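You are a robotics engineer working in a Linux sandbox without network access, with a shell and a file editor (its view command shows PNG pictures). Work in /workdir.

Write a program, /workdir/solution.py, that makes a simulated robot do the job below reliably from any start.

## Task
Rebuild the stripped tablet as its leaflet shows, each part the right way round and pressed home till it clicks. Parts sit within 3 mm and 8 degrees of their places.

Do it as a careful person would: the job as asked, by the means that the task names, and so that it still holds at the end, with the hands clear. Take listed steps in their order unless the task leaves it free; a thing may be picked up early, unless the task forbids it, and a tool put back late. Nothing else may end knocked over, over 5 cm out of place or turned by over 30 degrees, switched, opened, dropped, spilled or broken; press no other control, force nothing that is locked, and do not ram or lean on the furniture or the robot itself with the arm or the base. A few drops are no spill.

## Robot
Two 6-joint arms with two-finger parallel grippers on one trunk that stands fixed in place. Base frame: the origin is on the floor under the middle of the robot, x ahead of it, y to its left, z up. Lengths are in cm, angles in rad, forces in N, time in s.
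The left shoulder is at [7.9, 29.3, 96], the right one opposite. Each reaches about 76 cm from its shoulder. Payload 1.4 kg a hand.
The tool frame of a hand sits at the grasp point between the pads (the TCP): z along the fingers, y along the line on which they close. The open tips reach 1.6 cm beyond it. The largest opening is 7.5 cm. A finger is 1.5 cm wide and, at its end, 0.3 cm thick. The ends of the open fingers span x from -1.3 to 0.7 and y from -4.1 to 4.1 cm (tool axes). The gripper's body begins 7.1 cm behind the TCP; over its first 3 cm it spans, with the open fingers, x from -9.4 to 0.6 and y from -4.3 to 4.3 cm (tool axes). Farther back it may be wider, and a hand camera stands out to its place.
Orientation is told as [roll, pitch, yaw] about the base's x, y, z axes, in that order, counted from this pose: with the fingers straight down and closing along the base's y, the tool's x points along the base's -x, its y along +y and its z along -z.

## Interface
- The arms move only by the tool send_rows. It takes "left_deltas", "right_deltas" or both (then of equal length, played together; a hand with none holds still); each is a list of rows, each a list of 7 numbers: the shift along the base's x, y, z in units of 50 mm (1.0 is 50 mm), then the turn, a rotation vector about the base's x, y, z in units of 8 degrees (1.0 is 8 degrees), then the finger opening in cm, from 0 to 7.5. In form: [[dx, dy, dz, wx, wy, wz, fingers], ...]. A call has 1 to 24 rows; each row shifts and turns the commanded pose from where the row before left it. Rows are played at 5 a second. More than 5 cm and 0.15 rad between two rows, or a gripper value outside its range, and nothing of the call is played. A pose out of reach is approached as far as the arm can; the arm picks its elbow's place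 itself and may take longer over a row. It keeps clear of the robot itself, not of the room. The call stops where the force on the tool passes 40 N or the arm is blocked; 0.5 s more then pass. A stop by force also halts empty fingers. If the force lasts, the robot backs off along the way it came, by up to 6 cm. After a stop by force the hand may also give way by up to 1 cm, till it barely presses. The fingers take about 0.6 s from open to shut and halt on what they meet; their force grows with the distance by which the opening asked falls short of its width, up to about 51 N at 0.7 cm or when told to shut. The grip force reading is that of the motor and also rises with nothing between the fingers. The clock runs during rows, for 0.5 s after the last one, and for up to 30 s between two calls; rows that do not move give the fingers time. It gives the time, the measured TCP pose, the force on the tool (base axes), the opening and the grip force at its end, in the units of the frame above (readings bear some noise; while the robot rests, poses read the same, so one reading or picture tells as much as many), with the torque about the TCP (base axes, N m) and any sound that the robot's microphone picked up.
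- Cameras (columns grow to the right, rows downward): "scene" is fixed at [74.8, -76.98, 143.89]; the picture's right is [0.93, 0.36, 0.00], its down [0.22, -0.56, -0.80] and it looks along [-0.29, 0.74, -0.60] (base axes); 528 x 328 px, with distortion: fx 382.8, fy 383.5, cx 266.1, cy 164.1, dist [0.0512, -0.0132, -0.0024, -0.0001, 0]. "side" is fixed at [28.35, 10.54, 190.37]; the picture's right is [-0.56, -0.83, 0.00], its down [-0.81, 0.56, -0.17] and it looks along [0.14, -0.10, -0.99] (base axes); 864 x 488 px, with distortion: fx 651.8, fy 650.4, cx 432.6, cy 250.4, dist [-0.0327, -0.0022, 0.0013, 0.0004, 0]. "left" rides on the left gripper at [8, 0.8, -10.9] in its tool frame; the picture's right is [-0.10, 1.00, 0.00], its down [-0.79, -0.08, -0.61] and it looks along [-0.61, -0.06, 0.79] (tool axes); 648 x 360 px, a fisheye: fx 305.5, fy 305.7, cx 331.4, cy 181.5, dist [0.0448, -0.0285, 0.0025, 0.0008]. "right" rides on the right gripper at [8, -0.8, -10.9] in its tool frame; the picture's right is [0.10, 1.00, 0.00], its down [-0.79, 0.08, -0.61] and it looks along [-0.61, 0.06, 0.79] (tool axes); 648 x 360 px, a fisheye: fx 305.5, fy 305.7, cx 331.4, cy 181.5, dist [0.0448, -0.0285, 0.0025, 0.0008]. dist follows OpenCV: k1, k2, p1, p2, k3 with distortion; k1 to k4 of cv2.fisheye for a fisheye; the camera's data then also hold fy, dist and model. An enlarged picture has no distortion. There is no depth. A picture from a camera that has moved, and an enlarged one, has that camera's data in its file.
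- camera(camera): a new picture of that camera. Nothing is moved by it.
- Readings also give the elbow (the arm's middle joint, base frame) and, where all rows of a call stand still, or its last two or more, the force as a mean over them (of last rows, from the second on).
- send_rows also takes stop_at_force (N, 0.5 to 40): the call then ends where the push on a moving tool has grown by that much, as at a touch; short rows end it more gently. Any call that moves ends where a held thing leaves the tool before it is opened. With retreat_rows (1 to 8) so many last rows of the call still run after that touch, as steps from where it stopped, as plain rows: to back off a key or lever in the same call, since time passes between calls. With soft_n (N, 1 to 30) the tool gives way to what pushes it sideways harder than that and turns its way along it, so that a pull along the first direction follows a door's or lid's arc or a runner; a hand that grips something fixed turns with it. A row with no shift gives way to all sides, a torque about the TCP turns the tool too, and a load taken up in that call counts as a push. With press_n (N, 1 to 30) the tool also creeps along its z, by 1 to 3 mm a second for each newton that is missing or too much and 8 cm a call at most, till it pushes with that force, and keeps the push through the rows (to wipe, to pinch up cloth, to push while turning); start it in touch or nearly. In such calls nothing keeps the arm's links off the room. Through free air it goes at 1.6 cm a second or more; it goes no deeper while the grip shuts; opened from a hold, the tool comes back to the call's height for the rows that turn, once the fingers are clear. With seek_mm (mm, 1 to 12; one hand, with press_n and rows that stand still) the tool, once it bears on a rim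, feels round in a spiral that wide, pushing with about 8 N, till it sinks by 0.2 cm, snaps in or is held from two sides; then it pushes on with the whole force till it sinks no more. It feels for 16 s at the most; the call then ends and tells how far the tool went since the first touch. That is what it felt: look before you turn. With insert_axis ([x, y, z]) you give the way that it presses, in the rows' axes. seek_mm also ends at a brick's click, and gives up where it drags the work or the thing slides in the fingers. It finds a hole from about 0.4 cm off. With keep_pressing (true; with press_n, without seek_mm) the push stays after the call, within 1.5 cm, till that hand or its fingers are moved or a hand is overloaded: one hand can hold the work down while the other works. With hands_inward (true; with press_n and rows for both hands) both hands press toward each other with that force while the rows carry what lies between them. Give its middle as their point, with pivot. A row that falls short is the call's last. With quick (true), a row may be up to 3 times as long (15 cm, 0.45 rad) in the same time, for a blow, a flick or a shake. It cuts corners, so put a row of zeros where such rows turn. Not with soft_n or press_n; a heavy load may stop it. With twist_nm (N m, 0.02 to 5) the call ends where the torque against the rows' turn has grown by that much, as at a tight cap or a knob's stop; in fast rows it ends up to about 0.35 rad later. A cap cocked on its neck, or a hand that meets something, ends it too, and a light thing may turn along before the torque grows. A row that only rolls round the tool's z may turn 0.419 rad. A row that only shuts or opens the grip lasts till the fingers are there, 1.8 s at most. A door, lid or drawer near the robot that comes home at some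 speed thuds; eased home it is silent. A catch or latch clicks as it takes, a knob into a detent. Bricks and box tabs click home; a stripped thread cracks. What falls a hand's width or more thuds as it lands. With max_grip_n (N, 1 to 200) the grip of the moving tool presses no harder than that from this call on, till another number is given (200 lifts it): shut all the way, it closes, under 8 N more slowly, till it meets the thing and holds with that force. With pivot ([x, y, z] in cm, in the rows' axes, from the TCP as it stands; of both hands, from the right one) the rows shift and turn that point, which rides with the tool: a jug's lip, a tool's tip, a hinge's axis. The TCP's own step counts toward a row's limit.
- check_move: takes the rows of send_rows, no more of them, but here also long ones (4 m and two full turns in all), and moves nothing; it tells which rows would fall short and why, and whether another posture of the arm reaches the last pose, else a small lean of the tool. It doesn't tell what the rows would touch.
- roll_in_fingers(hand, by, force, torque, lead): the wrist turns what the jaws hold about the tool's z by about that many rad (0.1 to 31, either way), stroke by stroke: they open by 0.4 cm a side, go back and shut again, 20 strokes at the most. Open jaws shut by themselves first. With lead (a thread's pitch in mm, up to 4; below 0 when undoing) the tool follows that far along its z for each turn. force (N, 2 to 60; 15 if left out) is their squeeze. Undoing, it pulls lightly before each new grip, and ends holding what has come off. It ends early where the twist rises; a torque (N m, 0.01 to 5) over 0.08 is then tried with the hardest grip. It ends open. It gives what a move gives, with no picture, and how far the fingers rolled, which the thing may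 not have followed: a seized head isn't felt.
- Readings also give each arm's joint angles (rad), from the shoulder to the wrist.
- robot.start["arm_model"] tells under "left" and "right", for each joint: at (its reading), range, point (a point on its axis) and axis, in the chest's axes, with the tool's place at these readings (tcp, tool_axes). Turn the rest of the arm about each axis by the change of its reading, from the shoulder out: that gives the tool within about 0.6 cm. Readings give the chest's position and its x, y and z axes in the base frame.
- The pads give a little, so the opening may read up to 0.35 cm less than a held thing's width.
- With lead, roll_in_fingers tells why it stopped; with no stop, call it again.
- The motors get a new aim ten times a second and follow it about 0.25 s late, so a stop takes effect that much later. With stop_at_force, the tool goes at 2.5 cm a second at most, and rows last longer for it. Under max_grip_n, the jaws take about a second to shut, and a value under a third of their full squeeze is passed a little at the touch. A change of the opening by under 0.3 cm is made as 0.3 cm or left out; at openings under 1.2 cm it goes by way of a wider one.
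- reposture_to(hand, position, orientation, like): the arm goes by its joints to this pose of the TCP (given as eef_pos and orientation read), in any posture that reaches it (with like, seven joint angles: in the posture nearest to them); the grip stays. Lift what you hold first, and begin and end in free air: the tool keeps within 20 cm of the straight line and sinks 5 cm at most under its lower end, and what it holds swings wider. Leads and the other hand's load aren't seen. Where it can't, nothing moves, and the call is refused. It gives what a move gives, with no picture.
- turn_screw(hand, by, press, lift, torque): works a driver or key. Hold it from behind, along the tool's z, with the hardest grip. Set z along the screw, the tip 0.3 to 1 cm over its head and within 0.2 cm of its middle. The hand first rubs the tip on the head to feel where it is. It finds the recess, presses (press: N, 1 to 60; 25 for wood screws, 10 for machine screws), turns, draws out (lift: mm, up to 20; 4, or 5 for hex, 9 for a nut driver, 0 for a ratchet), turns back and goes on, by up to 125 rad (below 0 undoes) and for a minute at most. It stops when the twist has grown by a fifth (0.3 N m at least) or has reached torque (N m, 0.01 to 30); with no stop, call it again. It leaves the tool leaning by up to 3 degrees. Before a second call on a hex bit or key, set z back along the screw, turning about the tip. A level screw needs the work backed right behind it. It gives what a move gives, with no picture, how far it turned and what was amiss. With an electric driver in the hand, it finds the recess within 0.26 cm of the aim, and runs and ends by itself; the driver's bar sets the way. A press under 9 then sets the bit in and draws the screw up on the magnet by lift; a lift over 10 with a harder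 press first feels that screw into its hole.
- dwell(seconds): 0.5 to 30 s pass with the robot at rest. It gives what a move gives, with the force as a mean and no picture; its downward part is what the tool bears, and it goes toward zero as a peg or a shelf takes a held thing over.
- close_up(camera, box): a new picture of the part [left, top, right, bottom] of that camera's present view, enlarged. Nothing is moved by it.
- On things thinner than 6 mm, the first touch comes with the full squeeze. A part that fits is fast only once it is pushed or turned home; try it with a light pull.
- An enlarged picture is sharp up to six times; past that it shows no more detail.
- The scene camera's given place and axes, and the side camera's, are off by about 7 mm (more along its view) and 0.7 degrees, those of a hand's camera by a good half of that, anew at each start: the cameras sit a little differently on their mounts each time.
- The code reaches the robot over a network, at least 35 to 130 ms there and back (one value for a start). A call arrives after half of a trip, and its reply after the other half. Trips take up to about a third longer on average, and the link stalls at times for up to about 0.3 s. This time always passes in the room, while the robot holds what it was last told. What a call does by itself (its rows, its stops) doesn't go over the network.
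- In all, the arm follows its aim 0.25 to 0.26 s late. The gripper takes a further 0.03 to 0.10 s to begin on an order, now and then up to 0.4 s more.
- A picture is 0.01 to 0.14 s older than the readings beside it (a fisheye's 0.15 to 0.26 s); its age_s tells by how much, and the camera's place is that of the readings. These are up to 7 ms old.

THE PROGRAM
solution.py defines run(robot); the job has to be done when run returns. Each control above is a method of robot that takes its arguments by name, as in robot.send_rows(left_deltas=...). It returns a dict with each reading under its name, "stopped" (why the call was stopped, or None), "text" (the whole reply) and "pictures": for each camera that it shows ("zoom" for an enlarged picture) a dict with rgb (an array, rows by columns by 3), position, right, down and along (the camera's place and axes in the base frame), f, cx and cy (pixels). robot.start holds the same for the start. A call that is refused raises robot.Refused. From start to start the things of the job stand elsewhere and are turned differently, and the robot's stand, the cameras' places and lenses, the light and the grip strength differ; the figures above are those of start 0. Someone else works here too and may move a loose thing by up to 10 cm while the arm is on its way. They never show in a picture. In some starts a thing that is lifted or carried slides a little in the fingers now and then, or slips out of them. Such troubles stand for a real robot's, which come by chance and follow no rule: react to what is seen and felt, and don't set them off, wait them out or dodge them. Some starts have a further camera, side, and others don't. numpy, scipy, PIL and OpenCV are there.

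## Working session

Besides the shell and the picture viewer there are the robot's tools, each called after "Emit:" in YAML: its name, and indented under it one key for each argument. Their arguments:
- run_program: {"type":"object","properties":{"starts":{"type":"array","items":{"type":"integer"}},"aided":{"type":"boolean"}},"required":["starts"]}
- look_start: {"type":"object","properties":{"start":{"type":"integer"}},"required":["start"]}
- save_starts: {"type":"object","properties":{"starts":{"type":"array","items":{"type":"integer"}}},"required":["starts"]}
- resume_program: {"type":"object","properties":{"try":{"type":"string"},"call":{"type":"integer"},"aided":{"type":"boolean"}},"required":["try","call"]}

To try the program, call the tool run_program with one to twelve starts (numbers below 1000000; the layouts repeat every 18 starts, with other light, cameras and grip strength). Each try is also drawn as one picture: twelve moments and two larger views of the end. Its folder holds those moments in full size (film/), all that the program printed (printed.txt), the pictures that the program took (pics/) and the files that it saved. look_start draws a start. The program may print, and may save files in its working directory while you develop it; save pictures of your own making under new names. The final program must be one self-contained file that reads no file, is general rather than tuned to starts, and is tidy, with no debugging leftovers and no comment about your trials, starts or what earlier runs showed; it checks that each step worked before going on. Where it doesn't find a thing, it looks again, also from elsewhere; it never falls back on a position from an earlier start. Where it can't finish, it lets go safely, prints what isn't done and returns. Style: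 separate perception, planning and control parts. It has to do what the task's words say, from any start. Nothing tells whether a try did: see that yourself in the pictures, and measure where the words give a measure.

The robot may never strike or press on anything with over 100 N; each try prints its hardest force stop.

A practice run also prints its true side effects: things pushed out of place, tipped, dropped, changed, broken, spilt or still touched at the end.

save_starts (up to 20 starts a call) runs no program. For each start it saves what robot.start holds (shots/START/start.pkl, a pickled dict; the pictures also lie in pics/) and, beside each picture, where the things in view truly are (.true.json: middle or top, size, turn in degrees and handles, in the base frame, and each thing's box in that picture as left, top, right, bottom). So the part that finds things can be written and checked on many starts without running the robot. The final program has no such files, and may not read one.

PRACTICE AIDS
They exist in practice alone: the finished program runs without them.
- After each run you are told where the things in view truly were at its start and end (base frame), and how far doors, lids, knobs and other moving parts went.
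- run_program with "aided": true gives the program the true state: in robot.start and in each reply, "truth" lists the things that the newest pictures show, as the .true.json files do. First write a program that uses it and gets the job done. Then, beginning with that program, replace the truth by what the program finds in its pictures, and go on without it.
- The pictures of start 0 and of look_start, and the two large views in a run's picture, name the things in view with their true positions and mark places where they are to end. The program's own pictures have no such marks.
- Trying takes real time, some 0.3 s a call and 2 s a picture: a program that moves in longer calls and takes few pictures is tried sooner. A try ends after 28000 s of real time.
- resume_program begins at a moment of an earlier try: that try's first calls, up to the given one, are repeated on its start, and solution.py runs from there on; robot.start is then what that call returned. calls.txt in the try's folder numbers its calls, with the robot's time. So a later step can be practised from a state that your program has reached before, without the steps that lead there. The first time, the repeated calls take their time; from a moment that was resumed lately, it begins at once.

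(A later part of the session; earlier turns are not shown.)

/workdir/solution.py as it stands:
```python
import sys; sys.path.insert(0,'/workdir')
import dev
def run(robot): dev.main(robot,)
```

```bash
cd /workdir && cat src/60_job.py
```

```text
# ============================================================================
# Job
# ============================================================================

SETTLED = 0.11          # a part may be let go when no corner is farther off its seat than this
PRESSABLE = 0.22        # ... and pressed when none is farther off than this
STROKES = 12, 18, 24, 30, 36    # the ever firmer pushes that take a part home
ATTEMPTS = 14
MISHAPS = Setback, np.linalg.LinAlgError, cv2.error, ValueError
LOOKOUTS = (30, 99, -5), (39, 103, 20)      # x, z and lean in degrees of a hand that overlooks the table


class Job(Skills):
    """The leaflet's steps, each checked before the next is begun."""

    def __init__(self, robot):
        super().__init__(robot)
        self.robot = robot
        self.cameras = [name for name in ("side", "scene") if name in robot.start["pictures"]]
        self.worker = None      # the hand that handled a part last
        self.left, self.trouble = list(SEATS), None

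    # -- finding things

    def enlarged(self, camera, overview, centre, radius):
        """A fixed camera's close-up of a place on the mat; None if that is out of its view."""
        square = np.c_[rounded(*centre[:2], 2 * radius, 2 * radius), np.full(4, MAT_TOP + 0.5)]
        uv = np.clip(overview.project(apply(inv(overview.told), square)), 0, overview.shape[::-1])
        if np.ptp(uv, axis=0).min() < 20:
            return None
        view = np.r_[uv.min(0), uv.max(0)].round().astype(int).tolist()
        return Picture(self.robot.close_up(camera=camera, box=view)["pictures"]["zoom"])

    def overviews(self, hands=False):
        """Pictures of the whole table as (camera, picture): the fixed cameras', then the hands' if wanted."""
        for arm in self.arms:
            if not arm.parked:
                self.park(arm)
        for camera in self.cameras:
            yield camera, Picture(self.robot.camera(camera=camera)["pictures"][camera])
        for arm in self.arms if hands else ():
            for x, z, degrees in LOOKOUTS:
                arm.parked = False
                arm.glide(arm.chain.solve(pose((x, arm.chain.points[0, 1] * 0.6, z), leaning(0, np.radians(degrees)))), 4.0)
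                yield arm.side, Picture(self.robot.camera(camera=arm.side)["pictures"][arm.side])
            self.park(arm)

    def locate(self, name):
        """The pose of the shell, a tray or the cover, from the first camera that shows it well."""
        group = [(MODELS[name], np.eye(4))]
        group += [(MODELS[kind], flat(x, y, PEDESTAL)) for kind, x, y in TRAYS.get(name, []) if kind != "battery"]
        height = MAT_TOP + {"shell": SHELL_FLOOR, "cover": 0}.get(name, TRAY_FLOOR)
        yaws = np.radians(np.arange(-180, 180, 5) if name == "cover" else np.arange(-150, -29, 5))
        best = 0.0, None
        for camera, overview in self.overviews(hands=True):
            tilt = 0.03 if camera in self.cameras else 0.08
            for _, T in search(overview, overview.told, group, np.array([50, 8, height]), 48, yaws, 2):
                picture = self.enlarged(camera, overview, T[:3, 3], group[0][0].radius + 3)
                for flip in (0, np.pi)[:1 + (name == "cover")] if picture else ():
                    guess = inv(picture.told) @ T @ flat(0, 0, 0, flip)
                    result = fit(picture, group, guess, (2, 2, 2, tilt, tilt, 0.1), slack=1.5)
                    TRACE("locate " + name + " " + camera, None, picture, [(m, result.pose @ P) for m, P in group], [], result)  # DEV
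                    if result.score > best[0] and result.count > 100:
                        best = result.score, levelled(at_height(picture.told @ result.pose, picture.told, height))
                if best[0] > 0.55:
                    return best[1]
        if best[0] < 0.35:
            raise Setback(f"the {name} was not found")
        return best[1]

    def survey(self):
        """Find the shell, the trays, the cover and the batteries."""
        for name in ("shell", *TRAYS):
            self.scene.add_base(name, self.insist(self.locate, name))
        self.scene.add("cover", self.shell, inv(self.shell.pose) @ self.insist(self.locate, "cover"), False)
        self.planner.choose_berth()
        batteries = [self.scene.add("battery", self.shell, np.eye(4), False) for _ in range(2)]
        for battery in batteries:
            battery.lost = True
        candidates = self.insist(self.scan, batteries[0])
        for arm in self.arms:
            self.insist(self.calibrate, arm)
        for battery in batteries:
            self.confirm(battery, candidates)

    def insist(self, action, *arguments):
        """Do something, again after a setback."""
        for _ in range(2):
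            try:
                return action(*arguments)
            except MISHAPS:
                LOG("   SETBACK", __import__("traceback").format_exc()[-200:])  # DEV
                continue
        return action(*arguments)

    def scan(self, thing):
        """Where the fixed cameras' close-ups show things like a lost one, the likeliest first."""
        found = []
        for camera, overview in self.overviews():
            for x, y in itertools.product((-42, -14, 14, 42), (-6, 16)):
                centre = apply(self.scene.mat, (x, y, 0))
                picture = self.enlarged(camera, overview, centre, 20)
                found += self.scene.hunt(picture, picture.told, thing, centre, 16) if picture else []
        distinct = []
        for _, T in sorted(found, key=lambda item: -item[0]):
            distinct += [T] if all(apart(T, U) > 4.5 for U in distinct) else []
        return distinct[:5]

    def calibrate(self, arm):
        """Find where the arm's camera sits relative to its fingertips, and the shell relative to both."""
        pictures, side = [], np.sign(arm.chain.points[0, 1])
        for x, y in ((-5, -4), (-8, -1), (-3, 0), (-6, 2), (0, -4), (-9, -4)):
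            vantage = self.planner.vantage(apply(self.shell.pose, (x * side, y, 0)), self.shell, 22, [arm])
            self.go(arm, vantage[1], self.shell, OPEN)
            pictures.append(arm.picture())
            mount = find_fingertips(pictures, arm.mount, arm.width) if len(pictures) > 2 else None
            if mount is not None:
                LOG("   mount", arm.side, mount[:3, 3] - arm.mount[:3, 3])  # DEV
                arm.mount = mount
                break
        else:
            raise Setback(f"the {arm.side} hand's camera does not show its fingertips")
        if not self.scene.sight(arm, pictures[-1], self.shell, reach=7.0):
            if not self.look_at(self.shell.pose[:3, 3], self.shell, 32, WIDE_VIEW, arms=[arm])[2]:
                raise Setback("the shell does not show to the hand")

    def look_for(self, thing, place, distance, reach):
        """Look for a lost thing round a place with a hand's camera. Returns the best find's quality and pose."""
        anchor, point = self.scene.nearest_anchor(place), np.r_[place[:2, 3], MAT_TOP + 0.5]
        try:
            arm, picture, _ = self.look_at(point, anchor, distance, WIDE_VIEW if thing.model.radius > 4 else CLOSE_VIEW)
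        except Setback:
            return 0.0, None
        return next(iter(self.scene.hunt(picture, arm.camera(anchor), thing, point, reach)), (0.0, None))

    def confirm(self, thing, candidates):
        """Take a close look at likely places of a lost thing, till one of them holds it."""
        while candidates:
            quality, T = self.look_for(thing, candidates.pop(0), 20 + 0.6 * thing.model.radius, 5.0)
            if quality > 0.58:
                LOG("   found", thing.kind, "%.2f" % quality, T[:3, 3], "yaw %.0f tilt %.0f" % (np.degrees(yaw_of(T)), np.degrees(tilt_of(T))))  # DEV
                thing.rest(self.scene.nearest_anchor(T), T, False)
                return True
        return False

    def find(self, thing):
        """Look for a lost thing where it was and round there, then over the whole mat. False if it isn't found."""
        def sweep(places, distance):
            for place in places:
                _, T = self.look_for(thing, place, distance, 10.0)
                if T is not None and self.confirm(thing, [T]):
                    return True
            return False

        was = thing.pose
        near = [was] + [was @ flat(0, 0, 0, angle) @ flat(9, 0) for angle in np.radians(np.arange(0, 360, 60))]
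        mat = [self.scene.mat @ flat(x, y) for x in range(-48, 49, 12) for y in (-12, -1, 10, 21)]
        return (sweep(near, 26) or self.confirm(thing, self.scan(thing))
                or sweep(sorted(mat, key=lambda T: apart(T, was)), 26) or sweep(near, 21))

    # -- the steps

    def carry(self, thing, goal, allowed, aside=False):
        """Take a thing one leg of its way to the goal."""
        held = thing.holder and Hold(0, thing.holder, Grip(0, inv(thing.local), thing.holder.width + 0.15), None, None)
        route = self.planner.route(thing, goal, held, aside)
        effort = route[0].cost if route else np.inf
        if not held and not thing.riding and effort > 4.5:
            cost, shift = self.planner.haul(thing)
            LOG("   haul %.1f against %.1f" % (cost, effort), shift)  # DEV
            if cost + 1.5 + 3 * thing.drags < effort:
                return self.drag(thing, shift)
        if held and not route:
            return self.put_down(thing)
        if not route:
            raise Setback(f"the {thing.kind} is out of reach")
        start, end, anchor, final = route
        LOG("   route", start.arm.side, "cost %.1f + %.1f" % (start.cost, end.cost), "pitch %.0f" % np.degrees(tilt_of(start.grip.hand @ pose(rot=DOWN))), "at", start.grip.hand[:3, 3], "w %.1f open %.1f" % (start.grip.width, end.opening), start.opening, "final" if final else unstep(inv(self.shell.pose) @ end.pose), "tilt %.2f" % tilt_of(end.pose))  # DEV
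        if not held:
            self.pick(start, thing)
        self.worker = self.place(end, thing, anchor, allowed if final else 0.4 + 0.08 * thing.model.radius, final and thing.kind == "cover")

    def put_down(self, thing):
        """Lay a held thing down right where it is."""
        arm, anchor = thing.holder, thing.anchor
        T = lifted(thing.pose, self.scene.under(thing.model, thing.pose).max() - thing.pose[2, 3])
        arm.glide(arm.belief.joints(lifted(T, 0.5) @ inv(thing.local), anchor))
        arm.sink(0.9, True)
        arm.fingers(arm.width + 1.2)
        thing.rest(anchor, T, False)
        arm.sink(-2.0)

    def in_the_way(self, thing):
        """Whether a loose thing lies on the shell, on its berth or on top of another part."""
        if self.planner.on_berth(thing.model, thing.pose):
            return True
        others = [t for t in self.scene.lying([thing]) if t.kind not in TRAYS and t.kind != "battery"]
        skip = [t for t in self.scene.things if t not in others or t.pose[2, 3] > thing.pose[2, 3] - 0.1 and t.kind != "shell"]
        return self.scene.under(thing.model, thing.pose, skip, 0.3).max() > MAT_TOP

    def persist(self, thing, action, attempts=ATTEMPTS):
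        """Repeat an action on a thing till it says that it is done, getting over setbacks."""
        for _ in range(attempts):
            try:
                if thing.holder:
                    self.check_grip(thing.holder, thing)
                if thing.lost and not self.find(thing):
                    self.trouble = f"the {thing.kind} was not found"
                    return False
                if action():
                    return True
            except MISHAPS as setback:
                LOG("   SETBACK", setback if isinstance(setback, Setback) else __import__("traceback").format_exc())  # DEV
                self.trouble = str(setback)
        return False

    def clear_batteries(self):
        """Move batteries that are in the way onto the mat."""
        goal = self.shell.pose @ flat(0, -1.2)
        for battery in [t for t in self.scene.things if t.kind == "battery" and not t.fixed]:
            def clear():
                if battery.holder or self.in_the_way(battery):
                    return self.carry(battery, goal, 0.6, aside=True)
                return True

            LOG("== clear battery", battery.pose[:3, 3])  # DEV
            self.persist(battery, clear)

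    def move_shell(self, goal, top, spot):
        """Slide the shell to a goal by a fingertip on a spot of the thing that is on top."""
        def look(arm, limit=2.5):
            self.scene.sight(arm, arm.picture(), self.shell, reach=10.0, limit=limit)

        def step_on():
            shift = (goal[:3, 3] - self.shell.pose[:3, 3]) * (1, 1, 0)
            LOG("   shell at", unstep(inv(self.scene.mat) @ self.shell.pose))  # DEV
            if np.linalg.norm(shift) < 2:
                return True
            arm, went = self.slide(top, [spot], shift, 10, look)
            self.scene.move_anchor(self.shell, pose(went) @ self.shell.pose)
            look(arm, 0.0)

        self.persist(top, step_on, 5)

    def home(self, seat):
        """A seat's pose, as the shell and the main board now lie."""
        frame = self.shell.pose
        if seat.kind in ON_MAIN_BOARD:
            frame = self.scene.first("main board").pose @ inv(flat(*SEATS[0].at))
        return frame @ flat(*seat.at)

    def fit_part(self, seat):
        """Bring a part to its seat and press it home. False if that failed."""
        spare = [t for t in self.scene.things if t.kind == seat.kind and not t.fixed]
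        thing = min(spare, key=lambda t: apart(t.pose, self.home(seat)) + 100 * t.lost)
        slack = 1.5 if seat.kind in ("heat sink", "ribbon") else 1.0
        spots, tried = HANDLING[seat.kind].spots, []
        for arm in self.arms:
            arm.clicks = 0

        def step_on():
            if not thing.holder and any(arm.pops for arm in self.arms):
                return self.refasten(thing)
            home = self.home(seat)
            off = np.inf if thing.holder else misfit(thing.model, thing.pose, home)
            if any(arm.clicks for arm in self.arms) and off < 0.45:
                return self.check_seated(thing, seat)
            if off > PRESSABLE * slack * (0.6 if tried else 1) or len(tried) > len(spots):
                tried.clear()
                return self.carry(thing, lifted(home, PROUD), SETTLED * slack)
            thing.firm = True
            tried.append(spots[len(tried) % len(spots)])
            self.worker = self.press(thing, tried[-1], STROKES, self.worker)
            if not self.worker.clicks:
                self.look_over(thing)

        CHECKPOINT(self, "== fit " + seat.kind)  # DEV
        self.trouble = "it did not click home"
        return self.persist(thing, step_on)

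    def refasten(self, thing):
        """Something has popped loose while a part was handled: press its neighbours till one clicks."""
        def gap(other):
            beyond = np.abs(apply(inv(other.pose) @ thing.pose, thing.model.points)[:, :2]) - other.model.size[:2] / 2
            return np.linalg.norm(np.maximum(beyond, 0), axis=1).min()

        def bare(other):
            return self.scene.ground(other.pose[None, :3, 3])[0] < other.pose[2, 3] + other.model.high[2] + 0.02

        neighbours = [t for t in self.scene.things if t.fixed and gap(t) < 2.5 and bare(t)]
        for other in sorted(neighbours, key=gap)[:3]:
            for arm in self.arms:
                arm.clicks = 0
            LOG("   refasten", other.kind)  # DEV
            if self.press(other, HANDLING[other.kind].spots[0], STROKES[:4], self.worker).clicks:
                break
        for arm in self.arms:
            arm.clicks = arm.pops = 0

    def look_over(self, thing):
        """See how a part lies after it has been pressed."""
        if thing.kind == "cover":
            thing.firm = False
            self.watch(self.worker, thing)
        else:
            self.observe(self.worker, thing)

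    def check_seated(self, thing, seat):
        """After a click, see that the part lies in its seat."""
        thing.rest(self.shell, self.home(seat), True)
        self.look_over(thing)
        home = self.home(seat)
        LOG("   DONE", seat.kind, REPORT(self, thing, home))  # DEV
        thing.fixed = misfit(thing.model, thing.pose, home) < 0.3
        if thing.fixed:
            thing.rest(self.shell, levelled(home @ step(0.6 * unstep(inv(home) @ thing.pose)), home[2, 3]), True)
        for arm in self.arms:
            arm.clicks = 0
        return thing.fixed

    def finish(self):
        """Let go of everything and take the hands clear."""
        for arm in self.arms:
            try:
                for thing in [t for t in self.scene.things if t.holder is arm]:
                    self.put_down(thing)
                if not arm.parked:
                    self.park(arm)
            except Setback as setback:
                print(f"The {arm.side} hand could not be taken clear: {setback}.")

    def run(self):
        try:
            if not self.scene.things:
                self.survey()
            CHECKPOINT(self, "surveyed")  # DEV
            self.clear_batteries()
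            self.move_shell(self.planner.berth, self.scene.bases["shell"], (0, -3))
            while self.left and self.fit_part(self.left[0]):
                del self.left[0]
            if not self.left and apart(self.shell.pose, self.scene.mat) > 3:
                self.move_shell(self.scene.mat, self.scene.first("cover"), (0, 0))
        except MISHAPS as setback:
            self.trouble = str(setback)
        finally:
            self.finish()
        if self.left:
            print(f"Not done ({self.trouble}): {', '.join(seat.kind for seat in self.left)}.")
        else:
            print("Done: every part has clicked home.")


def run(robot):
    Job(robot).run()
```

```bash
cd /workdir && ls; cat lg.py; cat sm.py; cat show.py; cat build.py; cat ed.py; ls runs 2>/dev/null | tail -20
```

```text
__pycache__
a.out
alltrue.txt
am.py
an1.py
an10.py
an11.py
an2.py
an3.py
an4.py
an5.py
an6.py
an7.py
an8.py
an9.py
b.out
ba.py
build.py
cal1.py
cal2.py
common.py
core.py
dev.py
devlib.py
e1.py
e10.py
e11.py
e12.py
e13.py
e14.py
e15.py
e2.py
e3.py
e4.py
e5.py
e6.py
e7.py
e8.py
e9.py
ed.py
exp_pick1.py
geo.py
hb.out
hb.pkl
hb.py
hb2.py
hb3.py
hb4.py
layouts.pkl
lg.py
mont.py
pics
plt.py
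runs
shots
show.py
sm.py
solution.py
src
src_020
src_022
start0
t1.py
t10.py
t11.py
t12.py
t13.py
t14.py
t15.py
t16.py
t17.py
t18.py
t19.py
t2.py
t20.py
t21.py
t22.py
t23.py
t24.py
t25.py
t26.py
t27.py
t28.py
t3.py
t4.py
t5.py
t6.py
t7.py
t8.py
t9.py
v
vt.py
xlib.py
"""lg.py RUN [from [to]] [-v]: compact log"""
import sys,re
a=[x for x in sys.argv[1:] if x[0]!='-']; v='-v' in sys.argv; s='-s' in sys.argv
lo=int(a[1]) if len(a)>1 else 0; hi=int(a[2]) if len(a)>2 else 10**9
run=0; last=None
for l in open(f'/workdir/runs/{a[0]}/log.txt'):
    m=re.match(r'\s*(\d+)\s+([\d.]+)\s+(.*)',l)
    if not m: print(l.rstrip()); continue
    n=int(m[1]); t=re.sub(r'\s+',' ',m[3]).replace('[ ','[').replace(' ]',']')
    if not lo<=n<=hi: continue
    if t[0]=='#':
        if v and 'hunt' not in t: print('    ',t)
        continue
    if t.startswith('servo') and not (v or s): run+=1; last=t.split('|e|')[1]; continue
    if t.startswith('HEARD') and 'snap' in t: continue
    if run: print('   servo x%d e%s'%(run,last)); run=0
    print(n,t[:170])
"""sm.py RUN...: one line per part: seconds, legs, landings, presses, last force, setbacks"""
import sys,re,glob
for pat in sys.argv[1:]:
  for d in sorted(glob.glob(f'/workdir/runs/{pat}*')):
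    try: L=open(d+'/log.txt').read().split('\n')
    except FileNotFoundError: continue
    out=[];cur=None;t0=0
    for l in L:
        m=re.match(r'\s*(\d+)\s+([\d.]+)\s+(.*)',l)
        if not m: continue
        n,t,x=int(m[1]),float(m[2]),m[3]
        if '== fit' in x or '== clear' in x or cur is None:
            cur=dict(name='survey' if cur is None else 'clear' if 'clear' in x else re.search(r'== fit (.*?) pics',x)[1],n=n,t=t if cur else 0,legs=0,land=0,press=0,f=0,sb=[],done=False); out.append(cur)
        cur['t1']=t
        cur['legs']+=x.startswith('route'); cur['land']+=x.startswith('landed')
        if x.startswith('pushed'):
            f=int(x.split()[1]); cur['press']+=f<=cur['f'] or not cur['f']; cur['f']=f; cur['lag']=x.split()[3]
        if x.startswith('SETBACK'): cur['sb'].append(re.sub(r'stopped in row \d+ \(\w+ hand\): |the |; .*|\(.*','',x[8:])[:28])
        if x.startswith('SLID'): cur['sb'].append('slid')
        if x.startswith('JUMP'): cur['sb'].append('J')
        if x.startswith('HEARD') and 'snap' not in x: cur['sb'].append(x[13:25].upper())
        cur['done']|=x.startswith('DONE')
    print(d.split('/')[-1],'; '.join('%s@%d %ds%s%s%s f%d%s'%(''.join(w[:4] for w in c['name'].split()),c['n'],c['t1']-c['t'],' L%d'%c['legs']*(c['legs']>1),' l%d'%c['land']*(c['land']>c['legs']+1),' P%d'%c['press']*(c['press']>1),c['f'],' ['+','.join('%s%s'%(s,'*%d'%c['sb'].count(s)*(c['sb'].count(s)>1)) for s in dict.fromkeys(c['sb']))+']' if c['sb'] else '') for c in out if c['t1']>c['t'] or c['legs']).replace(' f0',''))
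from vt import *
import sys
def loadtr(run,n):
    fh=open(f'{run}/tr/{n:04d}.pkl','rb'); d=pickle.load(fh); fits=[]
    while True:
        try: fits.append(pickle.load(fh))
        except EOFError: break
    T=d['told']; p=Picture(dict(rgb=cv2.imdecode(d['jpg'],1),f=d['f'][0],fy=d['f'][1],cx=d['c'][0],cy=d['c'][1],model=d['lens'],dist=d['dist'],position=T[:3,3],right=T[:3,0],down=T[:3,1],along=T[:3,2]))
    if d['mount'] is not None: hide_hand(p,d['mount'],d['width'])
    return p,d,fits
B=lambda g:[(MODELS[k],T) for k,T in g]
def draw(run,n,crop=None,up=1,plain=False):
    p,d,fits=loadtr(run,n); im=cv2.resize(p.rgb.astype(np.uint8),None,fx=up,fy=up,interpolation=cv2.INTER_CUBIC)
    for tag,g,c,s in ([] if plain else fits):
        e=find_edges(p,B(g),B(c),1,4) if g else None
        if e is None: continue
        uv=p.project(e.points); hit=((abs(e.places-(uv*e.normals).sum(1)[:,None])<1.5)&(e.strength>0)).any(1)
        for (u,v),h in zip(((uv+.5)*up-.5).round().astype(int),hit): im[v:v+2-h,u:u+2-h]=((0,255,0) if tag=='sight' else (0,255,255)) if h else (255,0,255)
    if crop: im=im[crop[1]*up:crop[3]*up,crop[0]*up:crop[2]*up].copy()
    cv2.putText(im,f'#{n}',(3,14),0,.5,(255,255,0)); return im
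if __name__=='__main__':
    run='runs/'+sys.argv[1]; mode=sys.argv[2]
    crop,up,cols,w={'f':(None,1,3,500),'F':(None,1,3,None),'c':((214,310,454,550),2,4,None),'m':((164,260,504,600),1,5,None)}[mode[0]]
    ims=[draw(run,int(n),crop,up,mode.endswith('p')) for n in sys.argv[3:]]
    mont(ims,min(cols,len(ims)),'v/a.png',w)
"""python build.py            -> core.py (with DEV lines)
python build.py final      -> also solution.py (self-contained)
python build.py dev "k=v"  -> also solution.py stub calling dev.main(robot, k=v)"""
import glob,sys,re
src=''.join(open(f).read() for f in sorted(glob.glob('/workdir/src/*.py')))
open('/workdir/core.py','w').write(src.rstrip()+'\n')
if len(sys.argv)>1 and sys.argv[1]=='final':
    out='\n'.join(l for l in src.split('\n') if not l.endswith('# DEV'))
    out=re.sub(r'\n+(# =====+\n# \w)',r'\n\n\n\1',out).rstrip()+'\n'
    compile(out,'solution.py','exec'); open('/workdir/solution.py','w').write(out); print(len(out.split('\n')),'lines')
if len(sys.argv)>1 and sys.argv[1]=='dev':
    open('/workdir/solution.py','w').write("import sys; sys.path.insert(0,'/workdir')\nimport dev\ndef run(robot): dev.main(robot,%s)\n"%(sys.argv[2] if len(sys.argv)>2 else ''))
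def sub(name,old,new,count=1):
    import glob
    p=glob.glob('/workdir/src/%s*.py'%name)[0]; s=open(p).read()
    assert s.count(old)>=1,('MISSING',name,old[:70])
    assert count!=1 or s.count(old)==1,('AMBIGUOUS',name,old[:70])
    open(p,'w').write(s.replace(old,new))
def between(name,start,end,new):
    import glob
    p=glob.glob('/workdir/src/%s*.py'%name)[0]; s=open(p).read()
    i=s.index(start); j=s.index(end,i+1) if end else len(s)
    open(p,'w').write(s[:i]+new+s[j:])
021_start25
022_start0
022_start10
022_start19
022_start25
023_start18
023_start22
023_start24
023_start29
023_start38
023_start43
024_start38
025_start24
025_start38
026_start40
026_start47
026_start49
026_start53
026_start54
026_start56
```

```bash
cd /workdir && cat dev.py; python sm.py 026
```

```text
import core,pickle,time,os,traceback,shutil
from core import *
np.set_printoptions(precision=3,suppress=True,linewidth=200)
N=[0]; SPY=[None]; T0=time.time()
NAMES={'tablet main board':'main board','tablet socket board':'socket board','large shield can':'large can','small shield can':'small can','copper heat sink':'heat sink','tablet ribbon':'ribbon','vibration motor':'motor','tablet speaker':'speaker','tablet battery':'battery'}
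def log(*a):
    s=SPY[0]
    with open('log.txt','a') as f: print('%4d %6.1f'%(s.n,s.clock) if s else '',*a,file=f)
def trace(tag,arm,picture,group,context,result):
    if not hasattr(picture,'n'):
        N[0]+=1; picture.n=N[0]
    key={id(m):k for k,m in MODELS.items()}
    os.makedirs('tr',exist_ok=True)
    f='tr/%04d.pkl'%picture.n
    if not os.path.exists(f):
        pickle.dump(dict(jpg=cv2.imencode('.jpg',picture.rgb.astype(np.uint8),[1,90,cv2.IMWRITE_JPEG_SAMPLING_FACTOR,cv2.IMWRITE_JPEG_SAMPLING_FACTOR_444])[1],f=picture.f,c=picture.c,lens=picture.lens,dist=picture.dist,told=picture.told,mount=arm.mount if arm else None,width=arm.width if arm else None,side=arm.side if arm else None,q=arm.q if arm else None),open(f,'wb'))
    pickle.dump((tag,[(key[id(m)],T) for m,T in group],[(key[id(m)],T) for m,T in context],result.score),open(f,'ab'))
    log('        #%d %s %.2f %d'%(picture.n,tag,result.score,result.count))
def motion(arm,before,aims):
    with open('arm.pkl','ab') as f: pickle.dump((SPY[0].n,arm.side,before,np.array(aims),arm.q,arm.play.copy(),arm.width),f)
def report(job,thing,home):
    s=SPY[0]; txt=str(unstep(inv(home)@thing.pose))
    c=[t for t in s.truth or [] if NAMES.get(t['name'],t['name']).split()[-1] in thing.kind and np.hypot(*(np.array(t['centre'][:2])-home[:2,3]))<2]
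    return txt+' '+' '.join('TRUE %s %s yaw %s tilt %s z %s'%(t['name'],t['centre'],t['yaw'],t['tilt'],t['foot_top_z']) for t in c)
def truth(thing):
    t={k:v for x in SPY[0].truth or [] for k in ('cover','shell') for v in [x] if k in x['name']}
    return ' '.join('%s %s %s %s %s'%(k,v['centre'],v['yaw'],v['tilt'],v['foot_top_z']) for k,v in t.items())
class Spy:
    """counts calls, keeps last truth"""
    def __init__(s,robot): s.r=robot; s.n=0; s.truth=robot.start.get('truth'); s.start=robot.start; s.Refused=robot.Refused; s.clock=0; s.pics=0; SPY[0]=s
    def __getattr__(s,name):
        f=getattr(s.r,name)
        def g(**k):
            s.n+=1; s.pics+=name in('close_up','camera')
            r=f(**k); s.truth=r.get('truth') or s.truth; s.clock=float(r['text'].split('clock:')[1].split()[0]) if 'clock:' in r['text'] else s.clock; s.last=r
            if r.get('stopped'): log('   STOPPED',name,r['stopped'])
            return r
        return g
class P(pickle.Pickler):
    def persistent_id(s,o):
        if isinstance(o,Spy): return 'spy'
        if isinstance(o,Model): return next(k for k,m in MODELS.items() if m is o)
class U(pickle.Unpickler):
    def persistent_load(s,k): return SPY[0] if k=='spy' else MODELS[k]
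def checkpoint(job,name):
    os.makedirs('ck',exist_ok=True); s=SPY[0]
    with open('ck/%d.pkl'%s.n,'wb') as f: P(f).dump((job,s.n,N[0]))
    log('CHECKPOINT',s.n,name,'pics %d real %.0fs cpu %.0fs'%(s.pics,time.time()-T0,time.process_time()))
def main(robot,only=None,resume=None,noside=False,hook=None):
    """only: indexes of SEATS to do; resume: (run, call)"""
    robot=Spy(robot); core.TRACE=trace; core.MOTION=motion; core.LOG=log; core.REPORT=report; core.TRUTH=truth; core.CHECKPOINT=checkpoint
    shutil.copy('/workdir/core.py','core_used.txt')
    num=int(os.getcwd().split('start')[-1].split('/')[0]) if 'start' in os.getcwd() else -1
    only,resume,noside,hook=(v.get(num) if isinstance(v,dict) else v for v in (only,resume,noside,hook))
    if noside: robot.start['pictures'].pop('side',None)
    try:
        if resume:
            job,robot.n,N[0]=U(open('/workdir/runs/%s/ck/%d.pkl'%resume,'rb')).load()
        else: job=Job(robot)
        if only is not None: job.left=[s for k,s in enumerate(SEATS) if k in only and s in job.left]
        if hook: exec(open('/workdir/'+hook).read(),dict(globals(),job=job,robot=robot))
        else: job.run()
    except Exception:
        log(traceback.format_exc()); print(traceback.format_exc()[-400:])
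    print('calls %d pics %d clock %.0f real %.0f cpu %.0f'%(robot.n,robot.pics,robot.clock,time.time()-T0,time.process_time()))
026_start40 surv@6 80s; clea@59 22s [shell or a tray has moved]; mainboar@76 72s f30; sockboar@143 113s L2 f12; largcan@240 83s f18; smalcan@321 61s f12; heatsink@375 124s L2 l4 f24; ribb@473 67s; mode@526 126s L2 f30 [J]; selfcame@635 59s; rearcame@691 176s l7 P2 f30 [POP,J]; moto@868 241s [held thing left tool,motor is not in fingers]
026_start47 surv@6 75s; clea@56 57s; clea@101 54s [J,shell or a tray has moved*2]; mainboar@137 260s L4 l16 f24 [out of reach*2,J]; sockboar@381 126s L2 f12; largcan@488 120s L2 f18; smalcan@581 102s; heatsink@667 120s L2 f24; ribb@763 53s; mode@807 118s L2 f24; selfcame@901 56s; rearcame@952 39s; moto@987 44s; headsock@1025 48s; ante@1065 402s [antenna is not where it was*2]
026_start49 surv@6 82s; clea@59 139s L3 [battery is not where it was]; clea@168 133s L2 [shell or a tray has moved]; mainboar@267 125s L2 f24 [J]; sockboar@367 71s; largcan@428 65s f24; smalcan@481 74s f18; heatsink@547 135s L3 f24 [slid*2,out of reach,J]; ribb@666 73s; mode@729 125s L2 f30; selfcame@834 68s l3; rearcame@903 64s l3; moto@968 60s f12; headsock@1021 49s; ante@1071 58s; ante@1121 43s; spea@1166 60s f30; spea@1220 65s f18; batt@1282 71s f18; batt@1351 80s f12; cove@1428 184s L2 f30 [shell or a tray has moved]
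026_start53 surv@6 77s; clea@57 49s [J*2]; clea@102 33s [shell or a tray has moved]; mainboar@125 136s L4 f18 [held thing left tool*3,main board is not in fingers*2]; sockboar@235 60s f12; largcan@288 70s f18; smalcan@352 61s f12; heatsink@409 282s L8 [held thing left tool*2,heat sink is not in fingers*2,work is not where it was*2,heat sink has moved*3,J*4,fingers missed heat sink*2]
026_start54 surv@6 82s; clea@59 84s [shell or a tray has moved]; mainboar@124 144s L2 f18 [J]; sockboar@247 90s l3; largcan@327 64s f24; smalcan@386 92s L3 f12 [fingers missed small can,work is not where it was]; heatsink@471 371s L12 f24 [J,fingers missed heat sink*10]
026_start56 surv@6 67s; clea@56 127s L2 [J,shell or a tray has moved,battery is not where it was]; clea@147 31s [battery has moved,shell or a tray has moved]; mainboar@168 234s L3 l8 P2 f24 [J*3,arm was blocked *2]; sockboar@396 64s; largcan@454 74s f18; smalcan@529 62s l3 f12; heatsink@587 68s f24; ribb@647 50s; mode@692 61s f18 [slid]; selfcame@744 55s f12; rearcame@794 55s; moto@849 47s; headsock@895 100s L2; ante@983 106s L2; ante@1069 108s L2; spea@1163 59s f24; spea@1213 103s L2 l4 f18; batt@1306 164s L3 f12 [held thing left tool,battery is not in fingers]; batt@1449 63s f12; cove@1500 210s f24 [cover is not where it was,shell or a tray has moved*2]
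```

```bash
cd /workdir && python lg.py 026_start47 1040 1200 | head -90; ls runs/026_start47 runs/026_start47/* | head -40
```

```text
   servo x5 e 0.6
1058 landed [0.015 -0.021 -0.047 -0.008 -0.013 0.005] gap -0.06 drop 0.00
1064 lies [0.003 -0.152 0. 0. 0. 0.016]
1065 DONE headphone socket [0.006 0.003 0. 0. 0. 0.02] TRUE headphone socket [52.3, -7.3, 74.9] yaw -86.0 tilt 0 z [74.6, 75.2]
1065 CHECKPOINT 1065 == fit antenna pics 339 real 1410s cpu 86s
1065 route left cost 6.5 + 1.8 pitch 38 at [-0. -0.08 0.15] w 2.8 open 3.3 4.8 final tilt 0.00
   servo x3 e 0.4
1080 SETBACK the antenna is not where it was
1086 found antenna 0.96 [47.18 22.687 75.298] yaw -84 tilt 1
1086 haul 2.3 against 6.5 [1.5 -2.598 0.]
1086 slide antenna left spot [-0.1 -0. 0.54] shift [1.5 -2.598 0.] pitch 0
   servo x1 e 0.2
1095 went [2.604 -3.717 -1.23] hand turned [-0.033 -0.042 0.008] lag [0.011 0.033 -0.023 0.015 -0.016 0.012]
1096 went [1.113 -3.319 -0.772] hand turned [-0.016 0.018 0.008] lag [0.003 0.013 -0.018 0.017 0.003 -0.004]
1097 went [0.999 -3.212 -0.657] hand turned [-0.013 0.023 0.004] lag [-0.005 -0.006 -0.013 0.011 0.021 -0.016]
1103 SETBACK the antenna is not where it was
runs/026_start47/arm.pkl
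runs/026_start47/calls.txt
runs/026_start47/core_used.txt
runs/026_start47/film.png
runs/026_start47/log.txt
runs/026_start47/printed.txt
runs/026_start47/solution.py

runs/026_start47:
arm.pkl
calls.txt
ck
core_used.txt
film
film.png
log.txt
pics
printed.txt
solution.py
tr

runs/026_start47/ck:
1025.pkl
1065.pkl
137.pkl
381.pkl
488.pkl
56.pkl
581.pkl
667.pkl
763.pkl
807.pkl
901.pkl
952.pkl
987.pkl

runs/026_start47/film:
00_0s.png
01_45s.png
02_94s.png
```

```bash
cd /workdir && python lg.py 026_start47 1065 1130 -v | head -70; sed -n 1060,1085p runs/026_start47/calls.txt | cut -c1-150
```

```text
     #318 sight 0.89 1240
     #318 measure headphone socket 0.90 88
1065 DONE headphone socket [0.006 0.003 0. 0. 0. 0.02] TRUE headphone socket [52.3, -7.3, 74.9] yaw -86.0 tilt 0 z [74.6, 75.2]
1065 CHECKPOINT 1065 == fit antenna pics 339 real 1410s cpu 86s
1065 route left cost 6.5 + 1.8 pitch 38 at [-0. -0.08 0.15] w 2.8 open 3.3 4.8 final tilt 0.00
     #319 sight 0.98 901
     #319 measure antenna 0.95 180
     #320 sight 0.96 756
     #320 measure antenna 0.67 126
     #320 measure antenna 0.67 126
1070 servo [0.474 -0.066 -0.003 -0.022 -0.001] z -0.25 |e| 2.4
     #321 sight 0.96 688
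     #321 measure antenna 0.65 122
     #321 measure antenna 0.65 122
1072 servo [-0.009 0.082 0.001 -0.002 0.006] z 0.06 |e| 0.4
     #322 sight 0.96 644
     #322 measure antenna 0.65 120
     #322 measure antenna 0.65 121
1075 servo [0.018 0.088 0.002 -0.003 0.005] z 0.06 |e| 0.4
     #323 sight 0.97 539
     #323 measure antenna 0.58 85
     #323 measure antenna 0.22 30
1080 SETBACK the antenna is not where it was
     #324 sight 0.78 338
     #325 sight 0.91 680
1086 found antenna 0.96 [47.18 22.687 75.298] yaw -84 tilt 1
1086 haul 2.3 against 6.5 [1.5 -2.598 0.]
1086 slide antenna left spot [-0.1 -0. 0.54] shift [1.5 -2.598 0.] pitch 0
     #326 sight 0.92 543
     #326 measure antenna 0.90 150
1091 servo [-0.047 0.037 -0.001 -0.009 -0.004] z 0.08 |e| 0.2
1095 went [2.604 -3.717 -1.23] hand turned [-0.033 -0.042 0.008] lag [0.011 0.033 -0.023 0.015 -0.016 0.012]
1096 went [1.113 -3.319 -0.772] hand turned [-0.016 0.018 0.008] lag [0.003 0.013 -0.018 0.017 0.003 -0.004]
1097 went [0.999 -3.212 -0.657] hand turned [-0.013 0.023 0.004] lag [-0.005 -0.006 -0.013 0.011 0.021 -0.016]
     #327 sight 0.95 527
     #327 measure antenna 0.11 21
     #327 measure antenna 0.12 22
1103 SETBACK the antenna is not where it was
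     #328 sight 0.79 543
     #329 sight 0.84 1676
     #330 sight 0.84 1085
     #331 sight 0.95 1281
     #332 sight 0.81 515
     #333 sight 0.83 955
     #334 sight 0.94 336
     #335 sight 0.87 879
1060 1272.5 s send_rows
1061 1274.4 s send_rows
1062 1275.9 s send_rows
1063 1276.7 s send_rows
1064 1276.9 s close_up
1065 1277.2 s close_up
1066 1278.5 s reposture_to
1067 1283.8 s send_rows
1068 1283.9 s close_up
1069 1285.8 s send_rows
1070 1285.9 s close_up
1071 1287.4 s send_rows
1072 1287.6 s close_up
1073 1289.5 s send_rows
1074 1290.4 s send_rows
1075 1290.5 s close_up
1076 1292.6 s send_rows
1077 1292.7 s close_up
1078 1294.6 s send_rows
1079 1296.7 s send_rows
1080 1297.6 s send_rows
1081 1298.5 s reposture_to
1082 1303.2 s send_rows
1083 1303.3 s close_up
1084 1305.1 s reposture_to
1085 1307.2 s send_rows
```

```bash
cd /workdir && python show.py 026_start47 f 319 320 322 323 324 325 326 327 329
```

```text
(no output)
```

View /workdir/v/a.png

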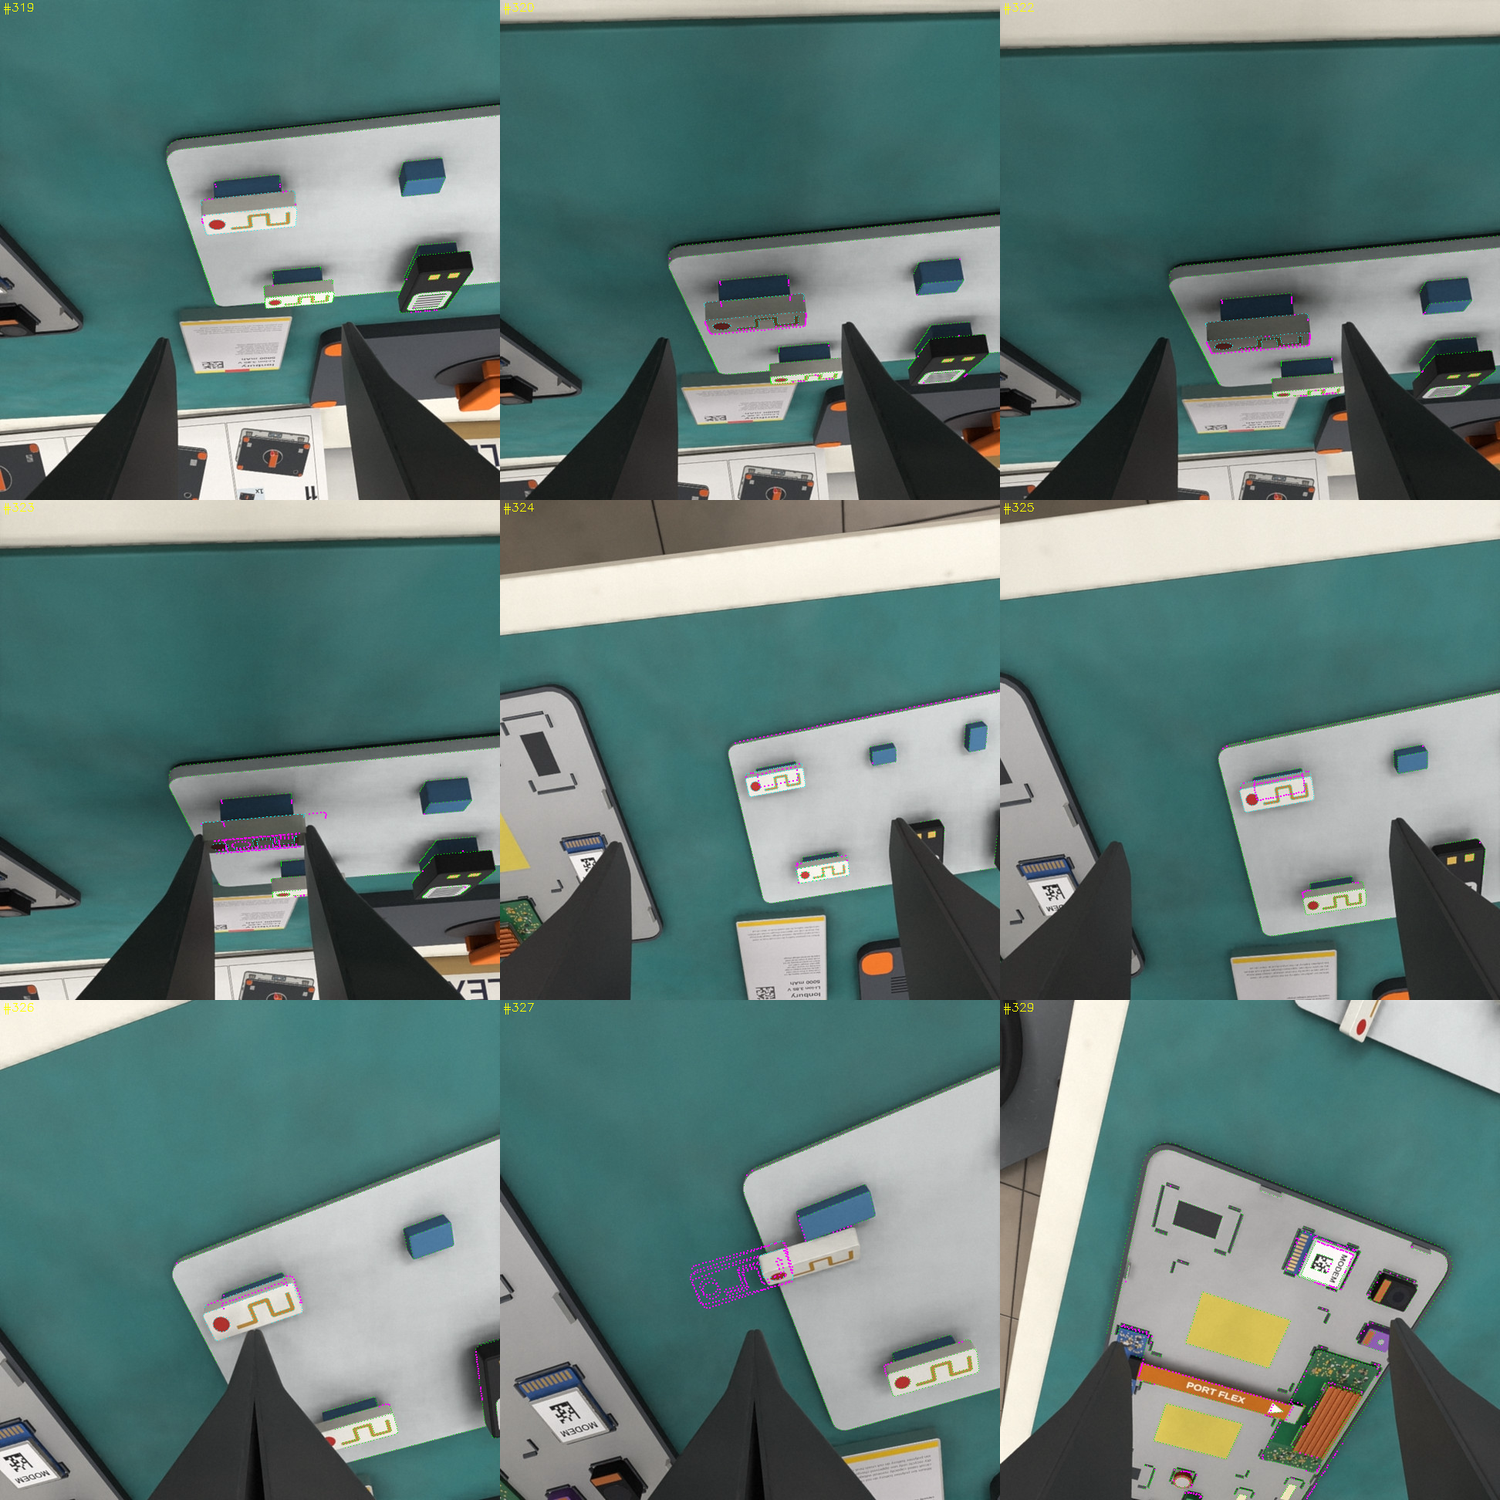

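```bash
cd /workdir && python lg.py 026_start40 691 900 | head -70; python lg.py 026_start40 868 890 -v | head -40
```

```text
691 DONE selfie camera [0.007 0.006 0. 0. 0. -0.016] TRUE selfie camera [55.8, 14.6, 74.8] yaw -91.0 tilt 0 z [74.6, 75.1]
691 CHECKPOINT 691 == fit rear camera pics 219 real 875s cpu 68s
691 route left cost 0.1 + 0.0 pitch 10 at [-0. -0.4 0.25] w 1.4 open 1.9 3.4 final tilt 0.00
   servo x3 e 0.3
703 closed w 1.29 tips at [-0.008 -0.502 0.252]
   servo x2 e 2.8
718 HEARD heard: pop
   servo x7 e 0.6
741 landed [-0.011 -0.163 0.106 -0.007 0.001 0.011] gap 0.10 drop 0.00
   servo x7 e 0.6
766 landed [-0.004 -0.145 0.124 -0.003 -0.002 0.003] gap 0.12 drop 0.00
   servo x7 e 0.7
789 landed [0.034 0.154 0.143 0.004 -0.003 -0.002] gap 0.14 drop 0.00
792 landed [0.03 0.157 0.136 0.005 -0.003 -0.001] gap 0.13 drop 0.00
   servo x5 e 1.4
807 landed [0.01 0.104 0.392 0.012 -0.003 -0.] gap 0.38 drop 0.00
810 landed [0.003 0.066 0.35 0.011 -0.003 0.001] gap 0.34 drop 0.00
813 landed [-0.008 -0.105 0.21 -0.001 -0.002 0.005] gap 0.21 drop 0.00
817 lies [-0.014 0.004 0. 0. 0. 0.004]
817 refasten selfie camera
   servo x2 e 0.4
829 pushed 12 lag 6.7 tip [-0.032 -0.218 0.23]
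830 pushed 18 lag 9.6 tip [-0.03 -0.226 0.224]
831 pushed 24 lag 12.4 tip [-0.011 -0.225 0.199]
832 pushed 30 lag 15.1 tip [-0.01 -0.264 0.227]
836 refasten modem
   servo x1 e 1.7
843 JUMP [-0.249 0.025 0.207 -0.001 -0.007 0.002] [0.083 0.083 0.084 0.004 0.005 0.004]
   servo x1 e 0.1
847 pushed 12 lag 5.0 tip [-0.067 -0.234 0.113]
848 pushed 18 lag 7.0 tip [-0.063 -0.181 0.127]
849 pushed 24 lag 9.0 tip [-0.07 -0.228 0.119]
850 pushed 30 lag 11.0 tip [-0.082 -0.176 0.131]
   servo x2 e 0.5
868 DONE rear camera [0.001 0.006 0. 0. 0. -0.002] TRUE rear camera [55.7, 17.3, 74.9] yaw -92.0 tilt 0 z [74.6, 75.3]
868 CHECKPOINT 868 == fit motor pics 271 real 1068s cpu 76s
868 route right cost 0.4 + 0.1 pitch 20 at [-0. -0.25 0.1] w 1.3 open 1.8 3.2752608480661682 final tilt 0.00
   servo x3 e 0.7
882 closed w 1.16 tips at [0.007 -0.76 0.092]
883 STOPPED send_rows stopped in row 4 (right hand): the held thing left the tool; the commanded pose is now the measured one
885 SETBACK stopped in row 4 (right hand): the held thing left the tool; the commanded pose is now the measured one
885 SETBACK the motor is not in the fingers
     #248 sight 0.91 1451
     #248 measure rear camera 0.92 59
868 DONE rear camera [0.001 0.006 0. 0. 0. -0.002] TRUE rear camera [55.7, 17.3, 74.9] yaw -92.0 tilt 0 z [74.6, 75.3]
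868 CHECKPOINT 868 == fit motor pics 271 real 1068s cpu 76s
868 route right cost 0.4 + 0.1 pitch 20 at [-0. -0.25 0.1] w 1.3 open 1.8 3.2752608480661682 final tilt 0.00
     #249 sight 0.97 878
     #249 measure motor 0.98 64
     #250 sight 0.96 663
     #250 measure motor 0.95 63
875 servo [0.383 0.072 -0. -0.022 0.001] z -0.08 |e| 2.0
     #251 sight 0.96 676
     #251 measure motor 0.97 64
877 servo [0.217 0.075 0. -0.016 -0.007] z -0.05 |e| 1.2
     #252 sight 0.95 551
     #252 measure motor 0.95 63
880 servo [0.221 0.07 -0.001 -0.016 -0.012] z 0.07 |e| 0.7
     #253 sight 0.94 454
     #253 measure motor 0.64 18
     #253 measure motor 0.00 0
882 closed w 1.16 tips at [0.007 -0.76 0.092]
883 STOPPED send_rows stopped in row 4 (right hand): the held thing left the tool; the commanded pose is now the measured one
885 SETBACK stopped in row 4 (right hand): the held thing left the tool; the commanded pose is now the measured one
885 SETBACK the motor is not in the fingers
     #254 sight 0.95 734
```

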